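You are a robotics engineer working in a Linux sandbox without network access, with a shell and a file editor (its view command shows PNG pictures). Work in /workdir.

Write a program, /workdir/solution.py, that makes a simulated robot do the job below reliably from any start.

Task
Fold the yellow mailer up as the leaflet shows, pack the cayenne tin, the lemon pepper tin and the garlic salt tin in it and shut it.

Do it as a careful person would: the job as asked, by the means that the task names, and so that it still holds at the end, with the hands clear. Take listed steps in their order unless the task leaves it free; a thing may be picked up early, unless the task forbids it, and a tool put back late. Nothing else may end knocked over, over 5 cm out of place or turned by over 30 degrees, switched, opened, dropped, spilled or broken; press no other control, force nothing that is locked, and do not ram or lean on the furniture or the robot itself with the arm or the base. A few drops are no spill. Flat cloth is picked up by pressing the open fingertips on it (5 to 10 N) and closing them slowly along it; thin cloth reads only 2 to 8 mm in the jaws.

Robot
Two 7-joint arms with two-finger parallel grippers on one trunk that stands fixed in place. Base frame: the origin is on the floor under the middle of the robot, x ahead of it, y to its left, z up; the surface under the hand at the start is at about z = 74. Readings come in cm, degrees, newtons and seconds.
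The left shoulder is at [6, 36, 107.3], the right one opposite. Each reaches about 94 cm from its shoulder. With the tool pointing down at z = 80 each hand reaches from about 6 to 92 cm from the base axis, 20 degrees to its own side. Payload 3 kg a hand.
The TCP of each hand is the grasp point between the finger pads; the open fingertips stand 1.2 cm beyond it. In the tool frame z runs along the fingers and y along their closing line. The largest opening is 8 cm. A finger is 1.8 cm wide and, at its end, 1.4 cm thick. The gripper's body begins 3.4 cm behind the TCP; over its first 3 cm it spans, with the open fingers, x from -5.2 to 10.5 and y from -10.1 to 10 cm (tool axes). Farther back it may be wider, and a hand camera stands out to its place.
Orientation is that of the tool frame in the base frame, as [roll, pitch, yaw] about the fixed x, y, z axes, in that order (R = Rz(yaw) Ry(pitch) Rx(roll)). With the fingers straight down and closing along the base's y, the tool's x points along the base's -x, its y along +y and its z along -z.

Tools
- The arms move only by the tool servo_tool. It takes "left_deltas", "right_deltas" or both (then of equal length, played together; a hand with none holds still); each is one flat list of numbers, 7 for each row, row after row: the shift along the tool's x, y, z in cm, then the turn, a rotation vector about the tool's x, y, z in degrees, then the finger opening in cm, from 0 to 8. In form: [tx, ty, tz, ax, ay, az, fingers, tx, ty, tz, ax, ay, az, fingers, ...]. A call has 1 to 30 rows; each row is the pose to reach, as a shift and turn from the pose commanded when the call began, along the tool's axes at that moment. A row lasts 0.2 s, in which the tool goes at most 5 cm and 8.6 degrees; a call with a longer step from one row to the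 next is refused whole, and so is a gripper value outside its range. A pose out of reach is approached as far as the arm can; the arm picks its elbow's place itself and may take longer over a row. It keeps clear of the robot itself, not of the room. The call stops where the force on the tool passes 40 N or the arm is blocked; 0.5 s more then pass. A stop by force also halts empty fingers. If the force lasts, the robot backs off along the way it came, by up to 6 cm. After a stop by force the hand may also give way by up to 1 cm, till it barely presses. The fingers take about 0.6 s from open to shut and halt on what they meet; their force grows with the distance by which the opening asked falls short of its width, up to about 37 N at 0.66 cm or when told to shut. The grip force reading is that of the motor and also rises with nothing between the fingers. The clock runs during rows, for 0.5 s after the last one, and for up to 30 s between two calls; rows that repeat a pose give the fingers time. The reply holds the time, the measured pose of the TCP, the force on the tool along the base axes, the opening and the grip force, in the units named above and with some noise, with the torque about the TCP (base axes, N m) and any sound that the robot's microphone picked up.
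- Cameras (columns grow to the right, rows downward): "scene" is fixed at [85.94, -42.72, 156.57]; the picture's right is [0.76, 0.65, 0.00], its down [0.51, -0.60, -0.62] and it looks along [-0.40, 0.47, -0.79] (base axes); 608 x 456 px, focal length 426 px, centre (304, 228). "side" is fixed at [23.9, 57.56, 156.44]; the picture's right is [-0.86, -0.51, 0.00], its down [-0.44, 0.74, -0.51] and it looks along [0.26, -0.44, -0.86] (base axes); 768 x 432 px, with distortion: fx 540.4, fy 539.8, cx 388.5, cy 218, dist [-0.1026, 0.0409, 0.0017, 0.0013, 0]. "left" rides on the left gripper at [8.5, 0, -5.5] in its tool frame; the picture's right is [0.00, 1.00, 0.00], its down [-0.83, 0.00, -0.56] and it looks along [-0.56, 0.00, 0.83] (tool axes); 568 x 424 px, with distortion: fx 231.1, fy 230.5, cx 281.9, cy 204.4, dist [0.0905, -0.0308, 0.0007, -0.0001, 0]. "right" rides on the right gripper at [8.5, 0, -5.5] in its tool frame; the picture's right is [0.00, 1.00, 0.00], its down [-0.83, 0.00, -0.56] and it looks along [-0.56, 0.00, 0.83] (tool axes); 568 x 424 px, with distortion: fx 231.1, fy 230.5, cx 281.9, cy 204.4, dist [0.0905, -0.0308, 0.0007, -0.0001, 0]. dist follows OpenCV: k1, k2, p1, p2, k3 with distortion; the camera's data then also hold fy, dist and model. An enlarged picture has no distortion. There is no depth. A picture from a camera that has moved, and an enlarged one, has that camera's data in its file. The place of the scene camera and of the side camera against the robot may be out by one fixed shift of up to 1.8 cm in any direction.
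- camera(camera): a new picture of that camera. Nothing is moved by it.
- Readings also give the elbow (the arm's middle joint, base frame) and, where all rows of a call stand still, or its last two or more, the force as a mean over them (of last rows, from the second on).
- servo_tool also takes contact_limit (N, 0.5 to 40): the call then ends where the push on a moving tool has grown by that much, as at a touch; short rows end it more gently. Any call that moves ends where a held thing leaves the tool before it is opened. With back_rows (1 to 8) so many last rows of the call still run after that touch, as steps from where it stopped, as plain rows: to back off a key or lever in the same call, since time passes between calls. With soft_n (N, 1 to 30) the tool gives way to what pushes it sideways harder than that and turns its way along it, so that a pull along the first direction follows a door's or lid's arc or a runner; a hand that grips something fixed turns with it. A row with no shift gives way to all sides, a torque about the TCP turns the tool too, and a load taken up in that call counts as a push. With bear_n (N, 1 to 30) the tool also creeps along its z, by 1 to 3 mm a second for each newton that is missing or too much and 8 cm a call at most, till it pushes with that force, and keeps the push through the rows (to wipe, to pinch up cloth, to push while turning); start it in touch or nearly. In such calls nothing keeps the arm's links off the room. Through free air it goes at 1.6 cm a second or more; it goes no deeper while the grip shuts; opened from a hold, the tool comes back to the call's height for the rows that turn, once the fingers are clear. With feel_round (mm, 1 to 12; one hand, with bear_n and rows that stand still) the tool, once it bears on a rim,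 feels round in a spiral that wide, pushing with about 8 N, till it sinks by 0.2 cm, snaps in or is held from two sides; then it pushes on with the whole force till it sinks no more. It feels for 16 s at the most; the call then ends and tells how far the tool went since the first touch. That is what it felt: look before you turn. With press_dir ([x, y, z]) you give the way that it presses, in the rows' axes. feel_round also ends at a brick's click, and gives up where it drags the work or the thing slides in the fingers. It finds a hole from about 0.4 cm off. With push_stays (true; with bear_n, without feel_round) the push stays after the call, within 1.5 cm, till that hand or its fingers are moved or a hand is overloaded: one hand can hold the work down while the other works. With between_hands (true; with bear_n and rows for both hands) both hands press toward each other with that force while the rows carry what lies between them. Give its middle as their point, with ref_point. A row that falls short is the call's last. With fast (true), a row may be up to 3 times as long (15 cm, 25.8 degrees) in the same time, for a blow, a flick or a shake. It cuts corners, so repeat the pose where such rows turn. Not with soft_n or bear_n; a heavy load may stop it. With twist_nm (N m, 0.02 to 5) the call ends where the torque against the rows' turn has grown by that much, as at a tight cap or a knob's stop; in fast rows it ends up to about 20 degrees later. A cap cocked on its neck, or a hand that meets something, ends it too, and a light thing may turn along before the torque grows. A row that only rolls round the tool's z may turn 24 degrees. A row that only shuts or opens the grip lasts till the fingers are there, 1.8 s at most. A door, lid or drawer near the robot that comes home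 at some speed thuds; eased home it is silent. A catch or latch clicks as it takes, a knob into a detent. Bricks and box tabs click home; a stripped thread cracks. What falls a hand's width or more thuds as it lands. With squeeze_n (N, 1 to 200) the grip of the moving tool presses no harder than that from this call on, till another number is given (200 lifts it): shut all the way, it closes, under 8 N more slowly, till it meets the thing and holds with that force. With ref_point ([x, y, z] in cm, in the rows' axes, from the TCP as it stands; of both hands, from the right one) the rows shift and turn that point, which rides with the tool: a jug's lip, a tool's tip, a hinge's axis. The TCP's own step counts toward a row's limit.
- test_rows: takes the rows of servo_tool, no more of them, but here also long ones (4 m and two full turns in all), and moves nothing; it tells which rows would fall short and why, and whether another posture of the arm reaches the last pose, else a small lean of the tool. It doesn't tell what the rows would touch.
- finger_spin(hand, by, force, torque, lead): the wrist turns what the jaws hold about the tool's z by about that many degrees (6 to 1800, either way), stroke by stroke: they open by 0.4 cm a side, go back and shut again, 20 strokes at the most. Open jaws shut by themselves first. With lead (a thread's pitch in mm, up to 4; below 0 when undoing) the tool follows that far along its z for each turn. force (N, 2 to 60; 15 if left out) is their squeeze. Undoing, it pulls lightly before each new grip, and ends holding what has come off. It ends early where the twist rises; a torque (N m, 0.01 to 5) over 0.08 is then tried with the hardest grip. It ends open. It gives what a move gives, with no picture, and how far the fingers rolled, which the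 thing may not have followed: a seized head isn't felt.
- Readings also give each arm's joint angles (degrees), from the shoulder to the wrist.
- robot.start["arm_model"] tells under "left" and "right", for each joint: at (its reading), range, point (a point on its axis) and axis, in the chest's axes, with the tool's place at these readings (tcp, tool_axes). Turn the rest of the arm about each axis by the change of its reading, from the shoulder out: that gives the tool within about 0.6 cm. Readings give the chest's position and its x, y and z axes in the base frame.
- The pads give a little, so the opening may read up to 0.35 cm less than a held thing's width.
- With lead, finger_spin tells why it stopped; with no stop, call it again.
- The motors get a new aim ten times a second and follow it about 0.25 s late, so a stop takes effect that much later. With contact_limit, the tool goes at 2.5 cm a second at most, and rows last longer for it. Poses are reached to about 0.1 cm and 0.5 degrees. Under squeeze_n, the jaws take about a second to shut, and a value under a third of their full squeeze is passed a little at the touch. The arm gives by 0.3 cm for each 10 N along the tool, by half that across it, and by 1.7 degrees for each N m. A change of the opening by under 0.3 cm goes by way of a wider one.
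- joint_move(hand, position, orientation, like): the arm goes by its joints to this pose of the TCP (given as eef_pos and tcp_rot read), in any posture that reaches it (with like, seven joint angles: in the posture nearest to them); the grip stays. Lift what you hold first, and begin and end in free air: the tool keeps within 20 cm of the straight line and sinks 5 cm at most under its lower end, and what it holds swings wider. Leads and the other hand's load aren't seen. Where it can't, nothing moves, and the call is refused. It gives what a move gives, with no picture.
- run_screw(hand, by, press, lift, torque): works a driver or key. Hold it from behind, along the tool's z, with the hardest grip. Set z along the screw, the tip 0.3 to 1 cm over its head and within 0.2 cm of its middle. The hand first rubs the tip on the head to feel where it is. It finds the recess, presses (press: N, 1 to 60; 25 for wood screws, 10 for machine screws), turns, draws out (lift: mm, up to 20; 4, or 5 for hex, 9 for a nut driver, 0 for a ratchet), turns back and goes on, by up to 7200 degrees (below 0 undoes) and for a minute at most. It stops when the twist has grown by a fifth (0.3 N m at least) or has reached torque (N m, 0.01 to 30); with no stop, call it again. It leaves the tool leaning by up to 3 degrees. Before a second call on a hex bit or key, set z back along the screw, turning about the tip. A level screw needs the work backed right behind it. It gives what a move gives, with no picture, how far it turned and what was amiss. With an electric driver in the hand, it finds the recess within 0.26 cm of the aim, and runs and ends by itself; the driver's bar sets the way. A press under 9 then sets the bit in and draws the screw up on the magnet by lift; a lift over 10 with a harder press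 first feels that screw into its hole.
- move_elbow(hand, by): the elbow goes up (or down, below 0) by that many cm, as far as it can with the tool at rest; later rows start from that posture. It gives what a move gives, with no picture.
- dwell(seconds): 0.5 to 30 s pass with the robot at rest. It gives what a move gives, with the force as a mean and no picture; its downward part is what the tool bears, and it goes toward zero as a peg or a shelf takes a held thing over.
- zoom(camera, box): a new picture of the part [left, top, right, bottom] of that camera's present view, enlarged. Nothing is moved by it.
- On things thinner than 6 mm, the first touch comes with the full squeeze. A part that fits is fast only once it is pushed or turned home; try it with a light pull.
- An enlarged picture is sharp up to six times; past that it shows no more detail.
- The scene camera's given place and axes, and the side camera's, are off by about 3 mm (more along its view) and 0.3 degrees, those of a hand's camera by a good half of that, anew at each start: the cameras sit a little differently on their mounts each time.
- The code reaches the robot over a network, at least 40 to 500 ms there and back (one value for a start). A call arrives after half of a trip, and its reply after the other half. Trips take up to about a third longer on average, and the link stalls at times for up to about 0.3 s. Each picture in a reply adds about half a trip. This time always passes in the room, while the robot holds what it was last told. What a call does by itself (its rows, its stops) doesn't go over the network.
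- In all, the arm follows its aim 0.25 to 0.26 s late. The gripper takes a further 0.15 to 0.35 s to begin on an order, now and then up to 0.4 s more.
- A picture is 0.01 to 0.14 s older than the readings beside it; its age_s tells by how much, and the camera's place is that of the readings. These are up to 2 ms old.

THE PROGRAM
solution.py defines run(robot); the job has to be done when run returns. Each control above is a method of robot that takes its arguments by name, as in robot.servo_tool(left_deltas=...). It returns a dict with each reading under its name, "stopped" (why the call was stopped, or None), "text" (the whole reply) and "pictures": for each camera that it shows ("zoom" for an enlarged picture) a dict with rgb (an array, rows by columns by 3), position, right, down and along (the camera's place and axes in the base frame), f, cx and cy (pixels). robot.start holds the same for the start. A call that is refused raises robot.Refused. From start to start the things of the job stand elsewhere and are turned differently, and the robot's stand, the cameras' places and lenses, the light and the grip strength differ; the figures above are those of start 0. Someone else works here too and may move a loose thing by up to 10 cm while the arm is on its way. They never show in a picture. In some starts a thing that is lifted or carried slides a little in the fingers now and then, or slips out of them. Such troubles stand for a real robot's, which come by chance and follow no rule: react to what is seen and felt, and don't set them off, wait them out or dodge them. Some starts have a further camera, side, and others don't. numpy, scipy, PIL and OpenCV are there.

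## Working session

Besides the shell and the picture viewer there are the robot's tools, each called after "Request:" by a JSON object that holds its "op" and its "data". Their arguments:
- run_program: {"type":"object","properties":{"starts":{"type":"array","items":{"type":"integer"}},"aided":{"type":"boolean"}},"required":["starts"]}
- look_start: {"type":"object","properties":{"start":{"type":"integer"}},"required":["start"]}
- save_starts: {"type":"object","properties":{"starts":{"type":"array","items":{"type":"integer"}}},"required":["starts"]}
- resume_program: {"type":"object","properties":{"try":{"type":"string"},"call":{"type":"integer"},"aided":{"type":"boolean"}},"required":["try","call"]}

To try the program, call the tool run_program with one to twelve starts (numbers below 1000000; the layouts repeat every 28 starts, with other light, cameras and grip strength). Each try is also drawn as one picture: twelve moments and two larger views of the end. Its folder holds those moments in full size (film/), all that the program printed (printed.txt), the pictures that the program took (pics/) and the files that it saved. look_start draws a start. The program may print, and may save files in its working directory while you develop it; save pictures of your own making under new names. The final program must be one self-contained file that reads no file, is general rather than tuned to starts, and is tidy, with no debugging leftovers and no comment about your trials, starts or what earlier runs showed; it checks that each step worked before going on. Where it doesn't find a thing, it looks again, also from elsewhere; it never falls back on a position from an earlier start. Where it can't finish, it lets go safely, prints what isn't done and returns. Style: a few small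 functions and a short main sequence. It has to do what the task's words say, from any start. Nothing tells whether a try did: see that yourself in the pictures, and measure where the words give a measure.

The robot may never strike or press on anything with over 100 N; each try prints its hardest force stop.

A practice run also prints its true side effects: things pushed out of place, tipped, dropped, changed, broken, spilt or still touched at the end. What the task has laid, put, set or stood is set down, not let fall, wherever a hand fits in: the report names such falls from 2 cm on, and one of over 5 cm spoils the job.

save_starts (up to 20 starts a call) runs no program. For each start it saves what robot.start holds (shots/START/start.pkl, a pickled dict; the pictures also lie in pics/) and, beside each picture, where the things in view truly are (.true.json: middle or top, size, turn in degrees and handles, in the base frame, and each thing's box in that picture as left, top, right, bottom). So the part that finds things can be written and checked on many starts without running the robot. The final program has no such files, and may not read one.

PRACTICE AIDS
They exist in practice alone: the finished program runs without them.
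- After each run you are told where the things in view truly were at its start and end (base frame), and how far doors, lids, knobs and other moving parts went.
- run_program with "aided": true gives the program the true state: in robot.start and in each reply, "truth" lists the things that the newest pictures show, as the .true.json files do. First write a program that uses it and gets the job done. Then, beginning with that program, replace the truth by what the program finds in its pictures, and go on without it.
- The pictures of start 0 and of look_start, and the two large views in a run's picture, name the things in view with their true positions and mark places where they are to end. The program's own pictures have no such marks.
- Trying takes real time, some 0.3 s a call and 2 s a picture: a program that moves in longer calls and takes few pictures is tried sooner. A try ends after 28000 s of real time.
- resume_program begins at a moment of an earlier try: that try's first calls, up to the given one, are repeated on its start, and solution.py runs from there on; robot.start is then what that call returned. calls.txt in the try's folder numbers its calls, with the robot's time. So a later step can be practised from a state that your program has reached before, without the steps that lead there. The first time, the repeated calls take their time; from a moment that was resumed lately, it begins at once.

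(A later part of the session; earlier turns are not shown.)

```bash
cd /workdir; cat src/1_base.py src/2_arm.py
```

```text
"""Fold the yellow mailer, pack the three tins in it and shut it.

Lengths are in cm and angles in degrees. Most places are given in the mailer's own frame: the
origin is on the table under the middle of its floor, u runs to its right, v towards its lid.
"""
import re

import cv2
import numpy as np
from scipy.optimize import least_squares
from scipy.spatial.transform import Rotation

X, Y, Z = np.eye(3)
LEFT, RIGHT = -1, 1
NAME = {LEFT: 'left', RIGHT: 'right'}
SHOULDER = {LEFT: np.array([6, 36, 107.3]), RIGHT: np.array([6, -36, 107.3])}
TABLE = 74.0
TIP = 1.2
ROOM = (0, 0, 0)
DOWN = np.diag([1.0, -1.0, -1.0])
BACK_CREASE = np.array([0, 5.15, 0.14])


class Failed(Exception):
    """A step did not work."""


# ---------------------------------------------------------------- geometry

def vec(*parts):
    return np.array(parts, float)


def cos(angle):
    return np.cos(np.radians(angle))


def sin(angle):
    return np.sin(np.radians(angle))


def wrap(angle):
    return (angle + 180) % 360 - 180


def heading(direction):
    return np.degrees(np.arctan2(direction[1], direction[0]))


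def ray(outward, elevation):
    """The level direction `outward`, raised by `elevation`."""
    return cos(elevation) * outward + sin(elevation) * Z


def turned(axis, angle):
    return Rotation.from_rotvec(np.radians(angle) * axis).as_matrix()


def tilted(axes, toward, angle):
    return turned(vec(-sin(toward), cos(toward), 0), angle) @ axes


def hand(camera, lean=0):
    """Tool axes with the fingers down and the camera at that heading, leaning to the camera."""
    return tilted(turned(Z, camera) @ DOWN, camera, lean)


def twist_and_swing(axes):
    """Split tool axes into the camera's heading and the lean as a rotation vector."""
    axis = np.cross(-Z, axes[:, 2])
    size = np.linalg.norm(axis)
    swing = axis * np.arctan2(size, -axes[2, 2]) / max(size, 1e-9)
    return heading(Rotation.from_rotvec(-swing).apply(axes[:, 0])), swing


def placed(pose, points):
    """Points of a thing that stands on the table at pose (x, y, yaw), in the base frame."""
    return np.asarray(points, float) @ turned(Z, pose[2]).T + [pose[0], pose[1], TABLE]


def seen_from(pose, points):
    return (np.asarray(points, float) - [pose[0], pose[1], TABLE]) @ turned(Z, pose[2])


def apart(pose, other):
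    """About how far the mailer's walls move from one pose to the other."""
    return np.hypot(*(pose - other)[:2]) + abs(wrap(pose[2] - other[2])) / 5


def corner(axes, normal):
    """From the shut fingertips' corner that meets a face with this normal to their middle."""
    return sum(np.clip(4 * axes[:, i] @ normal, -1, 1) * half * axes[:, i]
               for i, half in ((0, 0.9), (1, 1.4)))


# ---------------------------------------------------------------- arms

def to(tip=None, axes=None, opening=None):
    """A waypoint for the middle of the fingertips; what is left out stays as it is."""
    return tip, axes, opening


class Arm:
    """One arm. `aim` is its commanded (fingertips, tool axes, opening) in the base frame."""

    def __init__(self, rig, side):
        self.rig, self.side, self.name = rig, side, NAME[side]
        self.fix = np.zeros(6)
        self.push = None
        self.aim = (*self.measured(), float(np.clip(self.width, 0, 8)))
        self.doubt = 0.2

    def read(self, what):
        return np.array(self.rig.reply[f'{self.name}_{what}'], float)

    def measured(self):
        axes = Rotation.from_euler('xyz', self.read('tcp_rot'), degrees=True).as_matrix()
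        return self.read('eef_pos') + TIP * axes[:, 2], axes

    @property
    def width(self):
        return float(self.read('grip_width'))

    @property
    def tip(self):
        return seen_from(self.rig.pose, self.measured()[0])

    @property
    def force(self):
        return self.read('force') @ turned(Z, self.rig.pose[2])

    @property
    def aimed(self):
        """The commanded fingertips and axes in the mailer's frame."""
        return seen_from(self.rig.pose, self.aim[0]), turned(Z, -self.rig.pose[2]) @ self.aim[1]

    def resync(self, doubt, loaded=False):
        """Take the aim from the readings; under a load the arm has given way from it."""
        tip, axes = self.measured()
        give = axes @ (self.read('force') @ axes * [0.015, 0.015, 0.03])
        self.aim, self.doubt = (tip - loaded * give, axes, self.aim[2]), doubt

    def settle(self, scatter):
        """In free air, blend the readings into the aim, as far as their scatter and its doubt allow."""
        tip, axes = self.measured()
        if np.linalg.norm(self.read('force')) < 1.5 and tip[2] > TABLE + 0.8:
            share = self.doubt / (self.doubt + scatter)
            self.doubt *= 1 - share
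            error = Rotation.from_matrix(axes @ self.aim[1].T).as_rotvec()
            self.aim = (self.aim[0] + share * (tip - self.aim[0]),
                        Rotation.from_rotvec(share * error).as_matrix() @ self.aim[1], self.aim[2])

    def in_room(self, path, frame):
        goals = [self.aim]
        for tip, axes, opening in path:
            goals.append((goals[-1][0] if tip is None else placed(frame, tip),
                          goals[-1][1] if axes is None else turned(Z, frame[2]) @ axes,
                          goals[-1][2] if opening is None else opening))
        return goals[1:]

    def twist_by(self, start, end, tip):
        """The turn from one camera heading to another that keeps the wrist off its stops."""
        change = wrap(end - start)
        if abs(change) < 50:
            return change
        now, axes = self.measured()
        ahead = (wrap(start - twist_and_swing(axes)[0])
                 - heading(tip - SHOULDER[self.side]) + heading(now - SHOULDER[self.side]))
        wrist = self.read('joint angles')[6]
        return min((change, change - 360, change + 360),
                   key=lambda turn: abs(wrist - self.side * (ahead + turn) + 45))

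    def leg(self, start, goal, step, turn):
        """How many rows it takes from `start` to `goal`, and the aim at each share of the way."""
        (twist, swing), (end_twist, end_swing) = twist_and_swing(start[1]), twist_and_swing(goal[1])
        shift, change, lean = goal[0] - start[0], self.twist_by(twist, end_twist, goal[0]), end_swing - swing
        rows = max(np.linalg.norm(shift) / step, (np.degrees(np.linalg.norm(lean)) + abs(change)) / turn)
        return rows, lambda share: (
            start[0] + share * shift,
            Rotation.from_rotvec(swing + share * lean).as_matrix() @ hand(twist + share * change), goal[2])

    def deltas(self, rows):
        tip, axes, _ = self.aim
        return [float(number) for row_tip, row_axes, opening in rows for number in (
            *(row_tip - TIP * row_axes[:, 2] - tip + TIP * axes[:, 2]) @ axes,
            *Rotation.from_matrix(axes.T @ row_axes).as_rotvec(degrees=True), opening)]

    def go(self, *path, **options):
        return self.rig.move({self: path}, **options)

    def shift(self, by, **options):
        return self.go(to(self.aimed[0] + by), **options)

    def back_out(self, distance, **options):
        self.shift(-distance * self.aimed[1][:, 2], step=2, **options)

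    def grip(self, opening, **options):
        self.go(to(opening=opening), hold=4, **options)
        return self.width

    def press(self, newtons):
        """Press straight down, and keep on pressing while the other hand works."""
        for _ in range(4):
            if self.go(to(), hold=7, bear_n=newtons, push_stays=True, press_dir=(-self.aim[1][2]).tolist()):
                self.push = newtons
                return
        raise Failed(f'the {self.name} hand could not hold the mailer down')

    def mind_elbow(self):
        """Draw the elbow up and in if it has swung out to the side, where a wall may be."""
        tip, axes = self.measured()
        wrist, elbow = tip - 22 * axes[:, 2] - SHOULDER[self.side], self.read('elbow') - SHOULDER[self.side]
        outward = self.side * sin(heading(wrist) - heading(elbow)) * np.hypot(*elbow[:2])
        if outward > 4 and self.side * elbow[1] < 10:
            self.rig.reply = self.rig.robot.move_elbow(hand=self.name, by=15)

    def stand_square(self, tip):
        """Go by the joints to this place over the table, fingers down, with the arm untwisted."""
        place = placed(ROOM, tip) + TIP * Z
        toward = float(heading(place - SHOULDER[self.side]))
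        self.rig.reply = self.rig.robot.joint_move(hand=self.name, position=place.tolist(), orientation=[180, 0, 180],
                                                   like=[toward, -15, 0, 145, 0, 55, toward])
        self.resync(2)

    def view(self, colour='yellow'):
        """A new picture from this hand, with its own fingers blanked out."""
        tip, axes = self.measured()
        finger = np.array([(x, self.width / 2 + y, z) for x in (-1.2, 1.1)
                           for y, z in ((-0.1, 0.1), (1.6, 0.1), (0, -5.5), (3.5, -5.5))])
        picture = self.rig.robot.camera(camera=self.name)['pictures'][self.name]
        return View(picture, self.fix, colour, [tip + finger * [1, side, 1] @ axes.T for side in NAME])


class Rig:
    """Both arms, the last readings, and the mailer's pose (x, y, yaw) as last seen."""

    def __init__(self, robot):
        self.robot, self.reply, self.pose = robot, robot.start, vec(*ROOM)
        self.clicks = 0
        self.arms = {side: Arm(self, side) for side in NAME}
        self.left, self.right = self.arms.values()

    def dwell(self, seconds):
        self.reply = self.robot.dwell(seconds=seconds)

    def move(self, paths, step=4.0, turn=8.0, hold=0, frame=None, carrying=False, **options):
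        """Play the arms' paths together, at most `step` cm and `turn` degrees to a row.

        Returns False if a touch or jolt ended a move by feel, or if a carried thing was lost.
        """
        frame = self.pose if frame is None else frame
        goals = {arm: arm.in_room(list(path) + [to()] * hold, frame) for arm, path in paths.items()}
        for arm in paths:
            arm.push = None
        for _ in range(5):
            rows = rows_through(goals, step, turn)
            stop, played = self.play(rows, step, options)
            if not stop:
                return True
            lost, overloaded = 'held thing left' in stop, 'passed its limit' in stop
            holders = [arm for arm in self.arms.values() if arm.push and overloaded]
            jolted = any(f'({arm.name} hand)' in self.reply['text'] for arm in holders)
            for arm in holders:
                arm.press(arm.push)
            feeling = 'bear_n' in options or 'contact_limit' in options
            if 'as much as was asked' in stop or lost and carrying or feeling and (lost or overloaded):
                return False
            if not lost and not jolted:
                break
            goals = {arm: rows[arm][played:] for arm in rows}
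        raise Failed(f'a move was stopped: {stop}')

    def play(self, rows, step, options):
        """Send the rows; the right arm's long ones go a few at a time, with an eye on its elbow.

        Returns why they were stopped, if they were, and how many were played.
        """
        wary = self.right in rows and step >= 4 and 'bear_n' not in options
        count, size = len(next(iter(rows.values()))), 6 if wary else 30
        for first in range(0, count, size):
            if wary:
                self.right.mind_elbow()
            batch = {arm: rows[arm][first:first + size] for arm in rows}
            self.reply = self.robot.servo_tool(
                **{f'{arm.name}_deltas': arm.deltas(batch[arm]) for arm in batch}, **options)
            text = self.reply['text']
            self.clicks += 'click' in text
            for arm in batch:
                arm.aim = batch[arm][-1]
            if self.reply['stopped'] or 'short by' in text:
                for arm in self.arms.values():
                    arm.resync(0.5)
                row = re.search(r'stopped in row (\d+)', text)
                return self.reply['stopped'] or 'out of reach', first + max(int(row[1]) - 2 if row else 0, 0)
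            for arm in batch:
                if 'bear_n' in options:
                    arm.resync(5, loaded='push_stays' not in options)
                else:
                    arm.settle(1 + step)
        return None, count


def rows_through(goals, step, turn):
    """Rows for each arm that lead through its goals, with the arms in step."""
    rows = {arm: [arm.aim] for arm in goals}
    for together in zip(*goals.values()):
        legs = {arm: arm.leg(rows[arm][-1], goal, step, turn) for arm, goal in zip(goals, together)}
        count = max(1, *(int(np.ceil(needed - 1e-6)) for needed, _ in legs.values()))
        for arm, (_, aim_at) in legs.items():
            rows[arm] += [aim_at((i + 1) / count) for i in range(count)]
    return {arm: rows[arm][1:] for arm in rows}
```

```bash
cd /workdir; cat src/3_see.py src/4_flat.py
```

```text
# ---------------------------------------------------------------- pictures

COLOURS = {
    'yellow': lambda r, g, b: 0.53 * np.minimum(g, r) - b,
    'red': lambda r, g, b: 0.6 * r - np.maximum(g, b),
    'green': lambda r, g, b: 0.84 * g - np.maximum(r, b),
    'blue': lambda r, g, b: 0.8 * b - np.maximum(r, g),
    'teal': lambda r, g, b: 0.8 * np.minimum(g, b) - r,
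    'pale': lambda r, g, b: b - 0.8 * np.maximum(r, g),
    'wood': lambda r, g, b: np.minimum(0.88 * g - b, g - 0.68 * r) - 3,
}


class View:
    """One picture, looked at for one colour; `fix` corrects how the camera sits on its mount."""

    def __init__(self, picture, fix, colour, hidden=()):
        self.picture, self.fix, self.hidden = picture, fix, hidden
        channels = cv2.split(cv2.GaussianBlur(picture['rgb'].astype(np.float32), (0, 0), 0.8) + 4)
        self.contrast = COLOURS[colour](*channels)
        self.likeness = np.clip(10 * self.contrast / np.max(channels, 0), -1, 1)
        for corners in hidden:
            cv2.fillConvexPoly(self.likeness, cv2.convexHull(self.pixels(corners).astype(np.int32)), 0)

    def for_colour(self, colour):
        return View(self.picture, self.fix, colour, self.hidden)

    def camera(self):
        axes = np.array([self.picture[name] for name in ('right', 'down', 'along')]).T
        return (self.picture['position'] + axes @ self.fix[:3],
                axes @ Rotation.from_rotvec(self.fix[3:], degrees=True).as_matrix())

    def pixels(self, points):
        place, axes = self.camera()
        x, y, depth = np.moveaxis((points - place) @ axes, -1, 0)
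        x, y = (np.clip(c / np.maximum(depth, 0.1), -2, 2) for c in (x, y))
        k1, k2, p1, p2, k3 = self.picture.get('dist', np.zeros(5))
        r2 = x * x + y * y
        gain = 1 + np.polyval([k3, k2, k1, 0], np.minimum(r2, 2.5))
        x, y = (x * gain + 2 * p1 * x * y + p2 * (r2 + 2 * x * x),
                y * gain + 2 * p2 * x * y + p1 * (r2 + 2 * y * y))
        c = self.picture
        return np.stack([c['cx'] + c['f'] * x, c['cy'] + c.get('fy', c['f']) * y], -1) - 0.5

    def at(self, points):
        """How like the colour the picture is at a table of points, from -1 to 1."""
        return sample(self.likeness, self.pixels(points))


def sample(image, pixels):
    """The image's values at a table of pixel places; zero outside it."""
    return cv2.remap(image, pixels.astype(np.float32), None, cv2.INTER_LINEAR)


def edges(*lines):
    """Samples (point, direction, way inward) along lines given as (from, to, way inward)."""
    rows = []
    for start, end, inward in lines:
        start, end, inward = vec(*start), vec(*end), vec(*inward)
        length = np.linalg.norm(end - start)
        count = int(length / 0.5)
        rows += [(start + (end - start) * (i + 0.5) / count, (end - start) / length,
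                  inward / np.linalg.norm(inward)) for i in range(count)]
    return np.array(rows)


def flat_edges(*corners, height=0.14):
    """Level edges through corners that are given anticlockwise."""
    return edges(*[((*a, height), (*b, height), (a[1] - b[1], b[0] - a[0], 0))
                   for a, b in zip(corners, corners[1:])])


def on_side(side, samples):
    return samples * [side, 1, 1]


def both_sides(*samples):
    return np.concatenate([on_side(side, s) for side in NAME for s in samples])


def search(view, model, guess, reach, turn, spacing):
    """The pose on a grid round `guess` at which the model's edges best frame the colour."""
    points, _, inward = np.moveaxis(model[::max(1, len(model) // 120)], 1, 0)
    steps = np.arange(-reach, reach + 0.01, spacing)
    shifts = np.stack(np.meshgrid(steps, steps, [0]), -1).reshape(-1, 1, 3)
    best = (-np.inf, guess)
    for yaw in guess[2] + np.arange(-turn, turn + 0.01, 4 * spacing):
        inner, outer = (view.at(placed((*guess[:2], yaw), points + way * inward) + shifts)
                        for way in (spacing + 0.2, -spacing - 0.2))
        score = (inner - outer).mean(1)
        k = score.argmax()
        if score[k] > best[0]:
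            best = (score[k], vec(*guess[:2] + shifts[k, 0, :2], yaw))
    return best[1]


def match(view, model, pose, reach):
    """Find the colour's rim near each model sample: (points, pixels, pixel normals per cm)."""
    points, along, inward = np.moveaxis(model, 1, 0)
    at, ahead, inner = (view.pixels(placed(pose, points + 0.1 * way)) for way in (0, along, inward))
    normal = (ahead - at) @ [[0, 1], [-1, 0]]
    normal /= np.linalg.norm(normal, axis=1, keepdims=True) + 1e-9
    normal *= np.sign(((at - inner) * normal).sum(1, keepdims=True))
    scale = view.picture['f'] / np.linalg.norm(placed(pose, points) - view.camera()[0], axis=1)
    steps = np.arange(-24, 24.01, 0.25)
    lines = at[:, None] + steps[:, None] * normal[:, None]
    likeness, contrast = sample(view.likeness, lines), sample(view.contrast, lines)
    fall = np.roll(contrast, 4, 1) - np.roll(contrast, -4, 1)
    rim = (np.roll(likeness, 12, 1) > 0.3) & (np.roll(likeness, -12, 1) < -0.3)
    fall *= rim & (np.abs(steps) < np.minimum(reach * scale + 1, 20)[:, None])
    found = fall.max(1) > 8
    pixels = at + steps[fall.argmax(1), None] * normal
    return points[found], pixels[found], (normal / scale[:, None])[found]


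def misses(view, pose, points, pixels, normals):
    return ((view.pixels(placed(pose, points)) - pixels) * normals).sum(1)


def refine(view, model, pose):
    """The best pose near this one, and how many samples hold it in its weakest direction."""
    for reach in (0.8, 0.5, 0.3):
        matches = match(view, model, pose, reach)
        if len(matches[0]) < 12:
            return pose, 0
        fit = least_squares(lambda p: misses(view, p, *matches), pose, loss='cauchy', f_scale=reach / 4)
        pose = fit.x
    good = [part[np.abs(fit.fun) < 0.15] for part in matches]
    radius = min(np.hypot(*model[:, 0, :2].T).mean(), 10)
    slopes = np.array([misses(view, pose + nudge, *good) - misses(view, pose, *good)
                       for nudge in np.diag([0.1, 0.1, 6 / radius])]) * 10
    return pose, np.linalg.eigvalsh(slopes @ slopes.T)[0]


def locate(view, model, guess, reach=12, turn=32, least=6):
    """The model's pose in this view, or None if it is not seen well enough."""
    pose, firmness = refine(view, model, guess)
    if firmness < 3 * least:
        rough = search(view, model, guess, reach, turn, 1 if reach < 15 else 2)
        other = refine(view, model, search(view, model, rough, 2, 6, 0.5))
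        pose, firmness = max((pose, firmness), other, key=lambda fit: fit[1])
    return vec(*pose[:2], wrap(pose[2])) if firmness >= least else None


SIDE_WALL = np.concatenate([flat_edges((14.5, -5.25), (15.7, -5.25)), flat_edges((15.7, 5.25), (14.5, 5.25)),
                            flat_edges((16.5, -4.85), (22.15, -4.6), (22.15, -1.1)),
                            flat_edges((22.15, 1.1), (22.15, 4.6), (16.5, 4.85))])
FRONT_WALL = np.concatenate([flat_edges((1.3, -11.05), (9.5, -11.05)),
                             flat_edges((9.6, -10.8), (11.8, -10.7), (14.25, -9.25), (14.25, -5.6))])
LID = np.concatenate([flat_edges((14.25, 5.6), (14.25, 9.25), (11.8, 10.7)),
                      flat_edges((10.5, 12), (12.3, 13.5), (13.7, 15.3), (13.7, 18.6), (8.72, 20.4)),
                      flat_edges((8.3, 21.1), (8.3, 24.3)), flat_edges((6.3, 26.3), (0, 26.3))])
BLANK = both_sides(SIDE_WALL, FRONT_WALL, LID)
FRONT_FOOT = edges(((0, -5.27, 0.05), (9.5, -5.27, 0.05), (0, 1, 1)))
HEM = edges(((9.94, -5.2, 0.05), (9.94, 5.2, 0.05), (-1, 0, 1)), ((9.94, -5.2, 6.2), (9.94, 5.2, 6.2), (-1, 0, -1)),
            ((9.96, -5.25, 0.3), (9.96, -5.25, 6), (-1, 1, 0)), ((9.96, 5.25, 0.3), (9.96, 5.25, 6), (-1, -1, 0)))
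BACK_UP = both_sides(SIDE_WALL, FRONT_WALL)
BOTH_UP = both_sides(SIDE_WALL, FRONT_FOOT)
ONE_HEM = np.concatenate([both_sides(FRONT_FOOT), on_side(LEFT, HEM), on_side(RIGHT, SIDE_WALL)])
BOX = both_sides(FRONT_FOOT, HEM)
LEAFLET = flat_edges((0, 20.5), (0, -20.5))
FRONT_NOTCH = np.array([(14.25, -5.2), (1, 0), (0, -1)])
BACK_NOTCHES = np.array([[(14.25, 5.2), (1, 0), (0, 1)], [(8.3, 20.55), (1, 0), (0.34, 0.94)]])
NOTCH_PAIRS = [(FRONT_NOTCH * [side, 1], notch * [-side, 1])[::order]
               for notch in BACK_NOTCHES for side in NAME for order in (1, -1)]


# ---------------------------------------------------------------- the flat blank

def look(arm, model):
    """Find the mailer with this hand's camera, from higher up if need be."""
    rig = arm.rig
    for rise in (0, 6, 8):
        if rise:
            arm.shift(rise * Z)
        pose = locate(arm.view(), model, rig.pose)
        if pose is not None:
            moved, rig.pose = apart(pose, rig.pose), pose
            return moved
    raise Failed('the mailer is not to be seen')


def overlook(rig):
    """Hold both hands high, and find the flat blank anywhere in front of them."""
    for x, y in ((42, 22), (40, 10), (48, 32)):
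        rig.move({rig.left: [to((x, y, 37), hand(180), 8)], rig.right: [to((44, -24, 30), hand(180), 8)]},
                 frame=ROOM)
        view = rig.left.view()
        pose = locate(view, BLANK, vec(52, 18, 0), reach=24, turn=180, least=15)
        if pose is not None:
            rig.pose = pose
            return view
    raise Failed('the flat mailer is not to be seen')


class Site:
    """What is round the mailer, and from that the places to work at."""

    def __init__(self, rig):
        view = overlook(rig)
        x, y = np.meshgrid(np.arange(15.0, 95), np.arange(-45.0, 60))
        table = placed(ROOM, np.stack([x, y, 0 * x], -1))
        off_table = view.for_colour('wood').at(table)[y[:, 0] > 0].mean(0) < -0.3
        self.edge = x[0][off_table & (x[0] < rig.pose[0] - 5)].max(initial=25)
        foot = search(view.for_colour('pale'), LEAFLET, vec(rig.pose[0] + 24, 22, 0), 18, 24, 1)
        leaflet = placed(foot, LEAFLET[:, 0])
        teal = np.max([v.at(table + 0.8 * Z) for v in (view.for_colour('teal'), rig.right.view('teal'))], 0)
        board = table[(cv2.blur(teal, (2, 2)) > 0.7) & (x > self.edge) & (y < rig.pose[1])]
        self.things = np.concatenate([leaflet, board])
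        self.far = leaflet[(leaflet[:, 1] > 8) & (leaflet[:, 1] < 40), 0].min(initial=foot[0])
        self.side = max(22, board[:, 1].max(initial=-9) + 23)
        self.lid_left = vec(min(max(self.edge + 12, 50), self.far - 26), self.side, -18)

    def lid_away(self, y):
        return vec(max(min(50, self.far - 19), self.edge + 9), self.side + y, -90)


def notch_tip(pose, notch, play):
    """Where the shut fingertips sit in a notch of the blank's outline, `play` off its two edges."""
    point, normals = notch[0], notch[1:]
    axes = turned(Z, -pose[2]) @ hand(180)
    offsets = [np.abs(normal @ axes[:2, :2]) @ [0.9, 1.4] + play for normal in normals]
    return placed(pose, (*point + np.linalg.solve(normals, offsets), 0)) - TABLE * Z


def notches_free(site, pose, notches):
    tips = {side: notch_tip(pose, notch, 0.5) for side, notch in zip(NAME, notches)}
    return tips[LEFT][1] > tips[RIGHT][1] + 16 and all(
        31 < np.hypot(*(tip - SHOULDER[side])[:2]) < 78.5 and tip[0] > site.edge - 4
        and np.hypot(*(site.things - tip).T[:2]).min() > 3.5 for side, tip in tips.items())


def way_to(pose, goal):
    """Poses that first slide the blank to where it can turn freely, then turn it there."""
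    pivot = 4 * Y
    start, end = placed(pose, pivot), placed(goal, pivot)
    change = wrap(goal[2] - pose[2])
    slide = [(place, pose[2]) for place in np.linspace(start, end, 2 + int(np.linalg.norm(end - start) / 2))]
    spin = [(end, pose[2] + part) for part in np.linspace(0, change, 2 + int(abs(change) / 6))[1:]]
    return [vec(*(place - turned(Z, yaw) @ pivot)[:2], yaw) for place, yaw in slide + spin]


def slide_blank(rig, site):
    """Set a fingertip of each hand in opposite notches, and lead the blank as far as they can."""
    way = way_to(rig.pose, site.lid_left)
    free = lambda pair: next((i for i, p in enumerate(way) if not notches_free(site, p, pair)), len(way))
    pair = max(NOTCH_PAIRS, key=free)
    way = way[:free(pair)]
    if len(way) < 2:
        raise Failed('there is no room to take hold of the flat mailer')

    def go(stations, **options):
        return rig.move({arm: [to(notch_tip(pose, notch, play) + height * Z, hand(180), 0)
                               for pose, play, height in stations]
                         for arm, notch in zip(rig.arms.values(), pair)}, frame=ROOM, **options)

    go([(way[0], 0.9, 16), (way[0], 0.9, 1.5)])
    if go([(way[0], 0.9, 0.17)], step=0.2, hold=1, contact_limit=6):
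        go([(pose, 0.25, 0.17) for pose in way] + [(way[-1], 0.5, 0.17)], step=0.6, contact_limit=12)
    rig.move({arm: [to(arm.tip + 10 * Z)] for arm in rig.arms.values()})


def bring_lid_left(rig, site):
    for _ in range(14):
        off = rig.pose - site.lid_left
        if np.hypot(*off[:2]) < 1.8 and abs(off[2]) < 7:
            return
        slide_blank(rig, site)
        overlook(rig)
    raise Failed('the flat mailer would not go to its place')


def calibrate(rig):
    """Look at the flat blank from three sides with both hands, and work out how the cameras sit."""
    sightings = []
    for left, right in ((to((-6, 14, 22), hand(190)), to((-4, -13, 19), hand(190))),
                        (to((2, 17, 19), hand(30)), to((2, -12, 22), hand(-10))),
                        (to((0, 24, 17), hand(90)), to((-1, -7, 15), hand(-93, 10)))):
        rig.move({rig.left: [left], rig.right: [right]})
        for k, arm in enumerate(rig.arms.values()):
            view = arm.view()
            pose = locate(view, BLANK, rig.pose)
            if pose is None or apart(pose, rig.pose) > 1.5:
                return False
            sightings.append((k, view, match(view, BLANK, pose, 0.4)))

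    def errors(unknowns):
        for k, view, _ in sightings:
            view.fix = unknowns[3:].reshape(2, 6)[k]
        return np.concatenate([misses(view, unknowns[:3], *matches) for _, view, matches in sightings]
                              + [0.5 * unknowns[3:]])

    best = least_squares(errors, np.r_[rig.pose, np.zeros(12)], loss='soft_l1', f_scale=0.1).x
    rig.pose, rig.left.fix, rig.right.fix = np.split(best, [3, 9])
    return True
```

```bash
cd /workdir; cat src/5_fold.py
```

```text
# ---------------------------------------------------------------- holding the mailer

def wall_grip(side, rock=0, lean=90, wall=None):
    """The grip on the front wall, with the mailer rocked back on its back crease by `rock`."""
    crease = BACK_CREASE + 10.3 * ray(-Y, rock) + 6.5 * side * X
    return to(crease + 3.7 * ray(-Y, lean if wall is None else wall),
              tilted(hand(90 - 90 * side, 22), -90, 90 - lean))


def hem_grip(side):
    return to(vec(9.48 * side, -2, 3.8), hand(-90, 25))


def perch(arm):
    """Wait beside the mailer, with a view of its front and of this side."""
    arm.go(to((15 * arm.side, -8, 17), hand(-90 + 55 * arm.side), 8))


def pinch(arm, grip, opening, approach=7):
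    """Come in along the fingers and shut them; tell whether there is card between them."""
    tip, axes, _ = grip
    arm.go(to(tip - approach * axes[:, 2], axes, opening))
    return arm.go(to(tip), step=2) and 0.12 < arm.grip(0) < 1.4


def let_go(arm):
    arm.go(to(arm.aimed[0] + 0.05 * Z, opening=3), hold=3)
    arm.back_out(7)


def take_hold(arm, grip, model):
    """Take the mailer in this grip and press it to the table; the other hand lets go of it."""
    other = arm.rig.arms[-arm.side]
    for _ in range(3):
        if pinch(arm, grip, 3.5):
            if other.push:
                let_go(other)
                perch(other)
            arm.press(8)
            return
        let_go(arm)
        perch(arm)
        look(arm, model)
    raise Failed('the mailer could not be taken hold of')


def carry(holder, goal):
    """Slide the held mailer over the table to the pose `goal`."""
    rig = holder.rig
    tip, axes = holder.aimed
    change = vec(*(goal - rig.pose)[:2], wrap(goal[2] - rig.pose[2]))
    poses = [rig.pose + share * change for share in np.linspace(0, 1, 3 + int(abs(change[2]) / 6))]
    holder.go(*[to(placed(pose, tip) + (0.1 - TABLE) * Z, turned(Z, pose[2]) @ axes) for pose in poses],
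              frame=ROOM, step=2)
    rig.pose = goal
    holder.press(8)


def bring(holder, goal, grip, model):
    """Carry the mailer to `goal` and see that it is there, still held as it should be."""
    other = holder.rig.arms[-holder.side]
    for _ in range(4):
        carry(holder, goal)
        perch(other)
        look(other, model)
        if holder.width < 0.12 or np.linalg.norm(holder.tip - grip[0]) > 1.2:
            let_go(holder)
            look(other, model)
            take_hold(holder, grip, model)
        if apart(holder.rig.pose, goal) < 2:
            return
    raise Failed('the mailer would not come along')


# ---------------------------------------------------------------- back and front walls

def poke(crease, outward, angle, radius, lean):
    """The fingertips against the outside of a panel that stands at this angle."""
    normal, axes = ray(outward, angle - 90), hand(heading(outward), lean)
    return to(crease + radius * ray(outward, angle) + 0.14 * normal + corner(axes, normal), axes)


def prop(crease, outward, angle, radius, lean, depth):
    """The fingers' side under a panel's free edge, with their tips `depth` past that edge."""
    axes = hand(heading(outward), lean)
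    edge = crease + radius * ray(outward, angle) + 0.14 * ray(outward, angle - 90)
    return to(edge + 0.9 * axes[:, 0] + depth * axes[:, 2], axes)


def pin_blank(rig):
    """Press the blank's floor down with the right hand; tell whether it lay where it was seen."""
    rig.move({rig.left: [to((0, 27.8, 12), hand(90), 4)], rig.right: [to((-1, -2, 12), hand(-93, 24), 6)]})
    if look(rig.left, BLANK) > 1:
        return False
    rig.right.go(to((-1, -2, 1.3)))
    rig.right.press(13)
    return look(rig.left, BLANK) < 1


def curl_lid(arm):
    """Lift the tuck flap's edge by friction, so that it keeps a gap for a finger."""
    def rim(angle):
        radius = 21.15 - 0.015 * angle - 0.0016 * max(angle - 16, 0) ** 2
        return radius * ray(Y, angle) + 0.14 * ray(Y, angle - 90)

    arm.go(to((0, 27.8, 0.8)))
    arm.go(to((0, 27.5, 0.03)), step=0.2)
    for _ in range(12):
        arm.shift(-0.07 * Y, hold=1)
        if arm.force[1] > 5:
            break
    start = arm.aimed[0] - rim(0)
    arm.go(*[to(start + rim(angle)) for angle in np.linspace(0, 31, 9)[1:]], hold=8)
    arm.go(to(arm.aimed[0] + 2.5 * Y), to((0, 28.5, 5), hand(90, 20)), to((0, 28.5, 0.6)),
           to((0, 27.1, 0.6)), step=2)


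def crease_back(arm):
    """Raise the lid from under its edge, then bend the back wall well past upright."""
    def under_lid(wall, lid, radius, lean):
        return poke(BACK_CREASE + 5.91 * ray(Y, wall), Y, wall + lid, radius, lean)

    arm.go(*[prop(BACK_CREASE, Y, angle, 21.35, lean, depth) for angle, lean, depth in (
        (7, 27, 1.4), (10, 35, 2), (15, 42, 2.3), (22, 48, 2.3), (30, 50, 2.3), (45, 50, 2.3))],
           *[under_lid(wall, 28, 12.5, 50) for wall in (35, 55, 80)], under_lid(72, 24, 8, 45),
           to((0, 12, 7)), to((0, 11, 4.2), hand(90, 42)), step=1.5)
    arm.go(*[poke(BACK_CREASE, Y, *place) for place in (
        (72, 5.2, 42), (90, 5.4, 44), (105, 5.3, 44), (122, 5.1, 42), (138, 4.7, 38), (149, 4.4, 35))], step=0.7)
    for _ in range(8):
        if heading((arm.tip - BACK_CREASE)[1:]) > 142.3 or np.linalg.norm(arm.force) > 22:
            break
        arm.shift(-0.2 * ray(Y, 70), hold=1)
    arm.rig.dwell(6)
    resisted = np.linalg.norm(arm.force) > 2.5
    arm.go(*[poke(BACK_CREASE, Y, angle, 4.6, lean) for angle, lean in (
        (140, 35), (130, 38), (110, 43), (90, 43), (70, 42))],
           to((0, 20, 6)), to((0, 24, 24), hand(90, 10), 0), step=2)
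    return resisted


def fold_back_wall(rig, site):
    for _ in range(5):
        bring_lid_left(rig, site)
        done = calibrate(rig) and pin_blank(rig)
        if done:
            curl_lid(rig.left)
            done = crease_back(rig.left)
        rig.right.go(to(rig.right.tip + Z), to((-1, -14, 12), hand(-93, 15)), step=2)
        if done:
            return
        overlook(rig)
    raise Failed('the back wall would not fold')


def fold_front_wall(rig):
    """Rock the mailer back by its lid, take the raised front wall and bend it down on its crease."""
    left, right = rig.left, rig.right

    def lid(angle, radius, lean):
        return to(BACK_CREASE + radius * ray(Y, angle), tilted(hand(180), 90, lean))

    for _ in range(4):
        look(right, BACK_UP)
        tip, axes, _ = lid(62, 18.6, 40)
        left.go(to(tip - 7 * axes[:, 2], axes, 8))
        if look(right, BACK_UP) > 1:
            continue
        left.go(to(tip), to(opening=3.5), hold=2)
        left.go(lid(52, 18.6, 42), lid(40, 18.6, 44), lid(26, 18.8, 44), lid(12, 19.3, 42), step=1)
        held = pinch(right, wall_grip(RIGHT, 38, 58, wall=38), 8, approach=8)
        if not held:
            let_go(right)
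            right.go(to((-1, -14, 12), hand(-93, 15)))
        left.go(to(opening=8), to(left.aimed[0] + [0, 4, 4]), to((0, 30, 22), hand(180)))
        if held:
            right.go(*[wall_grip(RIGHT, rock, lean) for rock, lean in (
                (32, 58), (22, 62), (12, 68), (4, 75), (0, 82), (0, 90), (0, 98))], step=0.7, turn=3, hold=8)
            right.go(wall_grip(RIGHT), turn=2)
            return
    raise Failed('the front wall would not fold')


# ---------------------------------------------------------------- ears and side walls

def ear_point(side, end, angle, axes):
    """The fingertips on the outside of the ear at the front (-1) or back (1) end."""
    wall, radius, height = (90, 3.3, 3.2) if end < 0 else (
        84, np.interp(angle, [50, 110], [3.9, 2.9]), np.interp(angle, [30, 90], [3.0, 2.6]))
    up, inward = ray(end * Y, wall), ray(end * Y, wall + 90)
    normal = side * sin(angle) * X - cos(angle) * inward
    point = (vec(9.5 * side, 5.15 * end, 0.14) + radius * (side * cos(angle) * X + sin(angle) * inward)
             + 0.14 * normal + corner(axes, normal))
    return point + up * (height - point[2]) / up[2]


def fold_ears(arm):
    side = arm.side
    for end, most, lean, roll, gap in ((-1, 132, 20, 0, 0.9), (1, 150, 29, 8, 1.9 if side == LEFT else 1.6)):
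        axes = tilted(hand(-90 + 45 * side, lean), 90 - 45 * side, roll)
        start = ear_point(side, end, 0, axes) + end * gap * Y
        beside = start + 4 * side * X
        arm.go(to(beside + 8 * Z * (end < 0), axes, 0), to(beside), to(start))
        arm.go(*[to(ear_point(side, end, angle, axes)) for angle in np.linspace(0, most, 16)], step=1, hold=2)
        arm.go(*[to(ear_point(side, end, angle, axes)) for angle in range(most, 60, -20)],
               to((17 * side, 0, 3.2)), step=1)


def stand_back_wall(arm):
    """Press on the folded back ear's slanted corner, which draws the back wall upright."""
    def over(wall):
        return BACK_CREASE + vec(10.2 * arm.side, -0.9, 0) + 4.75 * ray(Y, wall) + 3.55 * ray(Y, wall + 90)

    arm.go(to((17 * arm.side, 1, 8)), to(over(68) + 1.2 * Z, hand(-90), 0))
    arm.go(*[to(over(wall)) for wall in (76, 82, 89)], step=0.3, hold=2)
    arm.shift(vec(0, -0.7, 2), step=1)


def raise_side(arm):
    """Tip the mailer so that a finger gets under this side wall, and push the wall up."""
    rig, outward = arm.rig, arm.side * X
    holder, crease = rig.arms[-arm.side], vec(9.82 * arm.side, -2, 0.14)
    tip, axes = holder.aimed

    def tipped(angle):
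        roll = turned(Y, -arm.side * angle)
        return to(roll @ (tip + 14.3 * outward) - 14.3 * outward + 0.2 * Z, roll @ axes)

    arm.go(to(vec(0, -2.5, 8) + 27 * outward, hand(heading(outward), 32), 0))
    rig.move({holder: [tipped(13)], arm: [to(vec(0, -2, 5.2) + 26 * outward)]}, turn=3)
    arm.shift(-5 * outward, step=1)
    rig.move({holder: [tipped(0)], arm: [prop(crease, outward, 36, 12.25, 35, 2)]}, turn=2)
    holder.press(9)
    arm.go(prop(crease, outward, 45, 12.2, 48, 2.2),
           *[poke(crease, outward, angle, 11, 45) for angle in (45, 55, 68)], step=1)


def roll_hem(arm):
    """Open the fingers astride the raised wall, and roll its inner half over the ears."""
    outward = arm.side * X

    def astride(point, normal, lean, opening, share=1):
        axes = tilted(hand(heading(outward) - 90 * share * arm.side), heading(outward), lean)
        across = ray(outward, -lean)
        offset = (opening / 2 + 0.7 + 0.7 * np.clip(4 * across @ normal, -1, 1)) * across
        return to(point + (offset if opening else corner(axes, normal)), axes, opening)

    def on_inner(angle):
        normal = ray(outward, angle)
        return (vec(0, -1, 6.06) + 9.82 * outward + 0.68 * ray(outward, 90 + angle / 2)
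                + 4.1 * ray(outward, 90 + angle) + 0.14 * normal), normal

    def pinched(angle):
        point, normal = on_inner(angle)
        lean = 0.28 * (180 - angle)
        return astride(point, normal, lean, (10 - point @ outward) / cos(lean))

    normal = ray(outward, -20)
    point = vec(0, -1, 0.14) + 9.82 * outward + 10.8 * ray(outward, 70) + 0.14 * normal
    arm.go(*[astride(point, normal, lean, 0, share) for share, lean in ((0.33, 40), (0.66, 35), (1, 30))])
    arm.go(*[astride(point, normal, 30, opening) for opening in (1.5, 3, 4.5, 6)], step=0.4)
    arm.go(*[astride(*on_inner(angle), lean, opening) for angle, lean, opening in (
        (-10, 30, 6), (0, 30, 6), (20, 30, 6), (40, 30, 6), (60, 30, 5.6), (75, 28, 5.6), (90, 25, 5.6))], step=1)
    arm.go(*[pinched(angle) for angle in (105, 120, 135, 148)], step=0.4)


def latch_hem(arm):
    """Bear on the rolled wall with the palm, work it down, and pinch its tab into the slot."""
    def at(u, z, opening=None):
        return to((u * arm.side, -1, z), hand(-90), opening)

    clicks = arm.rig.clicks
    for _ in range(3):
        arm.go(at(8.45, 2.3, 3.1), step=0.3, hold=2)
        arm.go(to(), hold=10, bear_n=25)
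        for _ in range(9):
            if arm.tip[2] < 1.62:
                break
            arm.go(*[to(opening=opening) for opening in 4 * (4.5, 4.5, 4.5, 3.1, 3.1, 3.1)], bear_n=25)
        arm.go(at(8.5, 2.2, 3.1))
        arm.go(at(9.1, 2.25, 1.9), at(9.5, 2.35, 0), step=0.2, hold=4, squeeze_n=200)
        arm.go(to(), hold=3, squeeze_n=10)
        arm.go(to(), hold=24, bear_n=25)
        arm.go(at(9.5, 2.1))
        latched = arm.width < 1.2 and arm.rig.clicks > clicks
        arm.grip(2.5, squeeze_n=200)
        if latched:
            arm.go(at(9.5, 9), step=1)
            return
    raise Failed(f'the {arm.name} inner wall did not latch')


def fold_side(arm):
    fold_ears(arm)
    if arm.side == LEFT:
        stand_back_wall(arm)
    raise_side(arm)
    roll_hem(arm)
    latch_hem(arm)


# ---------------------------------------------------------------- the lid's flaps

def on_lid(back, u, along, off):
    """A point `along` the open lid and `off` its inside, with the lid `back` from upright."""
    return BACK_CREASE + 5.91 * ray(Y, 84) + u * X + along * ray(Y, 90 - back) + off * ray(Y, 180 - back)


def fold_wing(arm, back):
    """Sweep the wing over onto the lid, and push on till the lid leans far back."""
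    def at(u, along, off, back=back):
        return to(on_lid(back, u * arm.side, along, off), hand(-90 + 70 * arm.side, 40), 0)

    arm.go(at(19, 5, 2), at(17.5, 4.2, -2), at(14.2, 4.2, -2))
    arm.go(at(13.5, 4.2, 1), at(12.3, 4.3, 3.5), at(10, 4.5, 5), at(7.5, 4.5, 4.4), at(6, 4.5, 2.2),
           at(5.5, 4.5, 1.3), step=0.8)
    for pushed in (45, 53, 60, 66, 72):
        arm.go(at(5.5, 4.5, 1.3, pushed), step=0.4)
        if np.linalg.norm(arm.force) > 10:
            break
    arm.go(at(6, 4.5, 2.6, pushed - 6), at(7.5, 4.5, 4.4, 50), at(12, 5, 5, 45), at(17, 6, 5), step=1.2)


def fold_tuck(arm):
    def at(back, tuck):
        return to(on_lid(back, 4.5 * arm.side, 9.96 + 2.4 * cos(tuck), 2.4 * sin(tuck)),
                  tilted(hand(90 - 90 * arm.side), 90, back - tuck))

    arm.go(to((16 * arm.side, 8, 24)))
    for back in (42, 32, 52):
        if pinch(arm, to(at(back, 0)[0], at(back, 25)[1]), 7, approach=5):
            arm.go(at(50, 45), at(58, 70), at(62, 95), step=0.8, turn=5, hold=3)
            arm.go(at(54, 72), at(45, 55), turn=5)
            arm.grip(4)
            arm.back_out(6)
            return
        let_go(arm)
    raise Failed('the tuck flap could not be taken hold of')


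def fold_mailer(rig, site):
    left, right = rig.left, rig.right
    fold_back_wall(rig, site)
    fold_front_wall(rig)
    bring(right, site.lid_away(2), wall_grip(RIGHT), BOTH_UP)
    fold_side(left)
    left.go(to((-14, -5, 12)))
    take_hold(left, wall_grip(LEFT), ONE_HEM)
    bring(left, site.lid_away(7), wall_grip(LEFT), ONE_HEM)
    fold_side(right)
    fold_wing(right, 37)
    take_hold(right, hem_grip(RIGHT), BOX)
    bring(right, site.lid_away(0), hem_grip(RIGHT), BOX)
    fold_wing(left, 42)
    fold_tuck(left)
    let_go(right)
```

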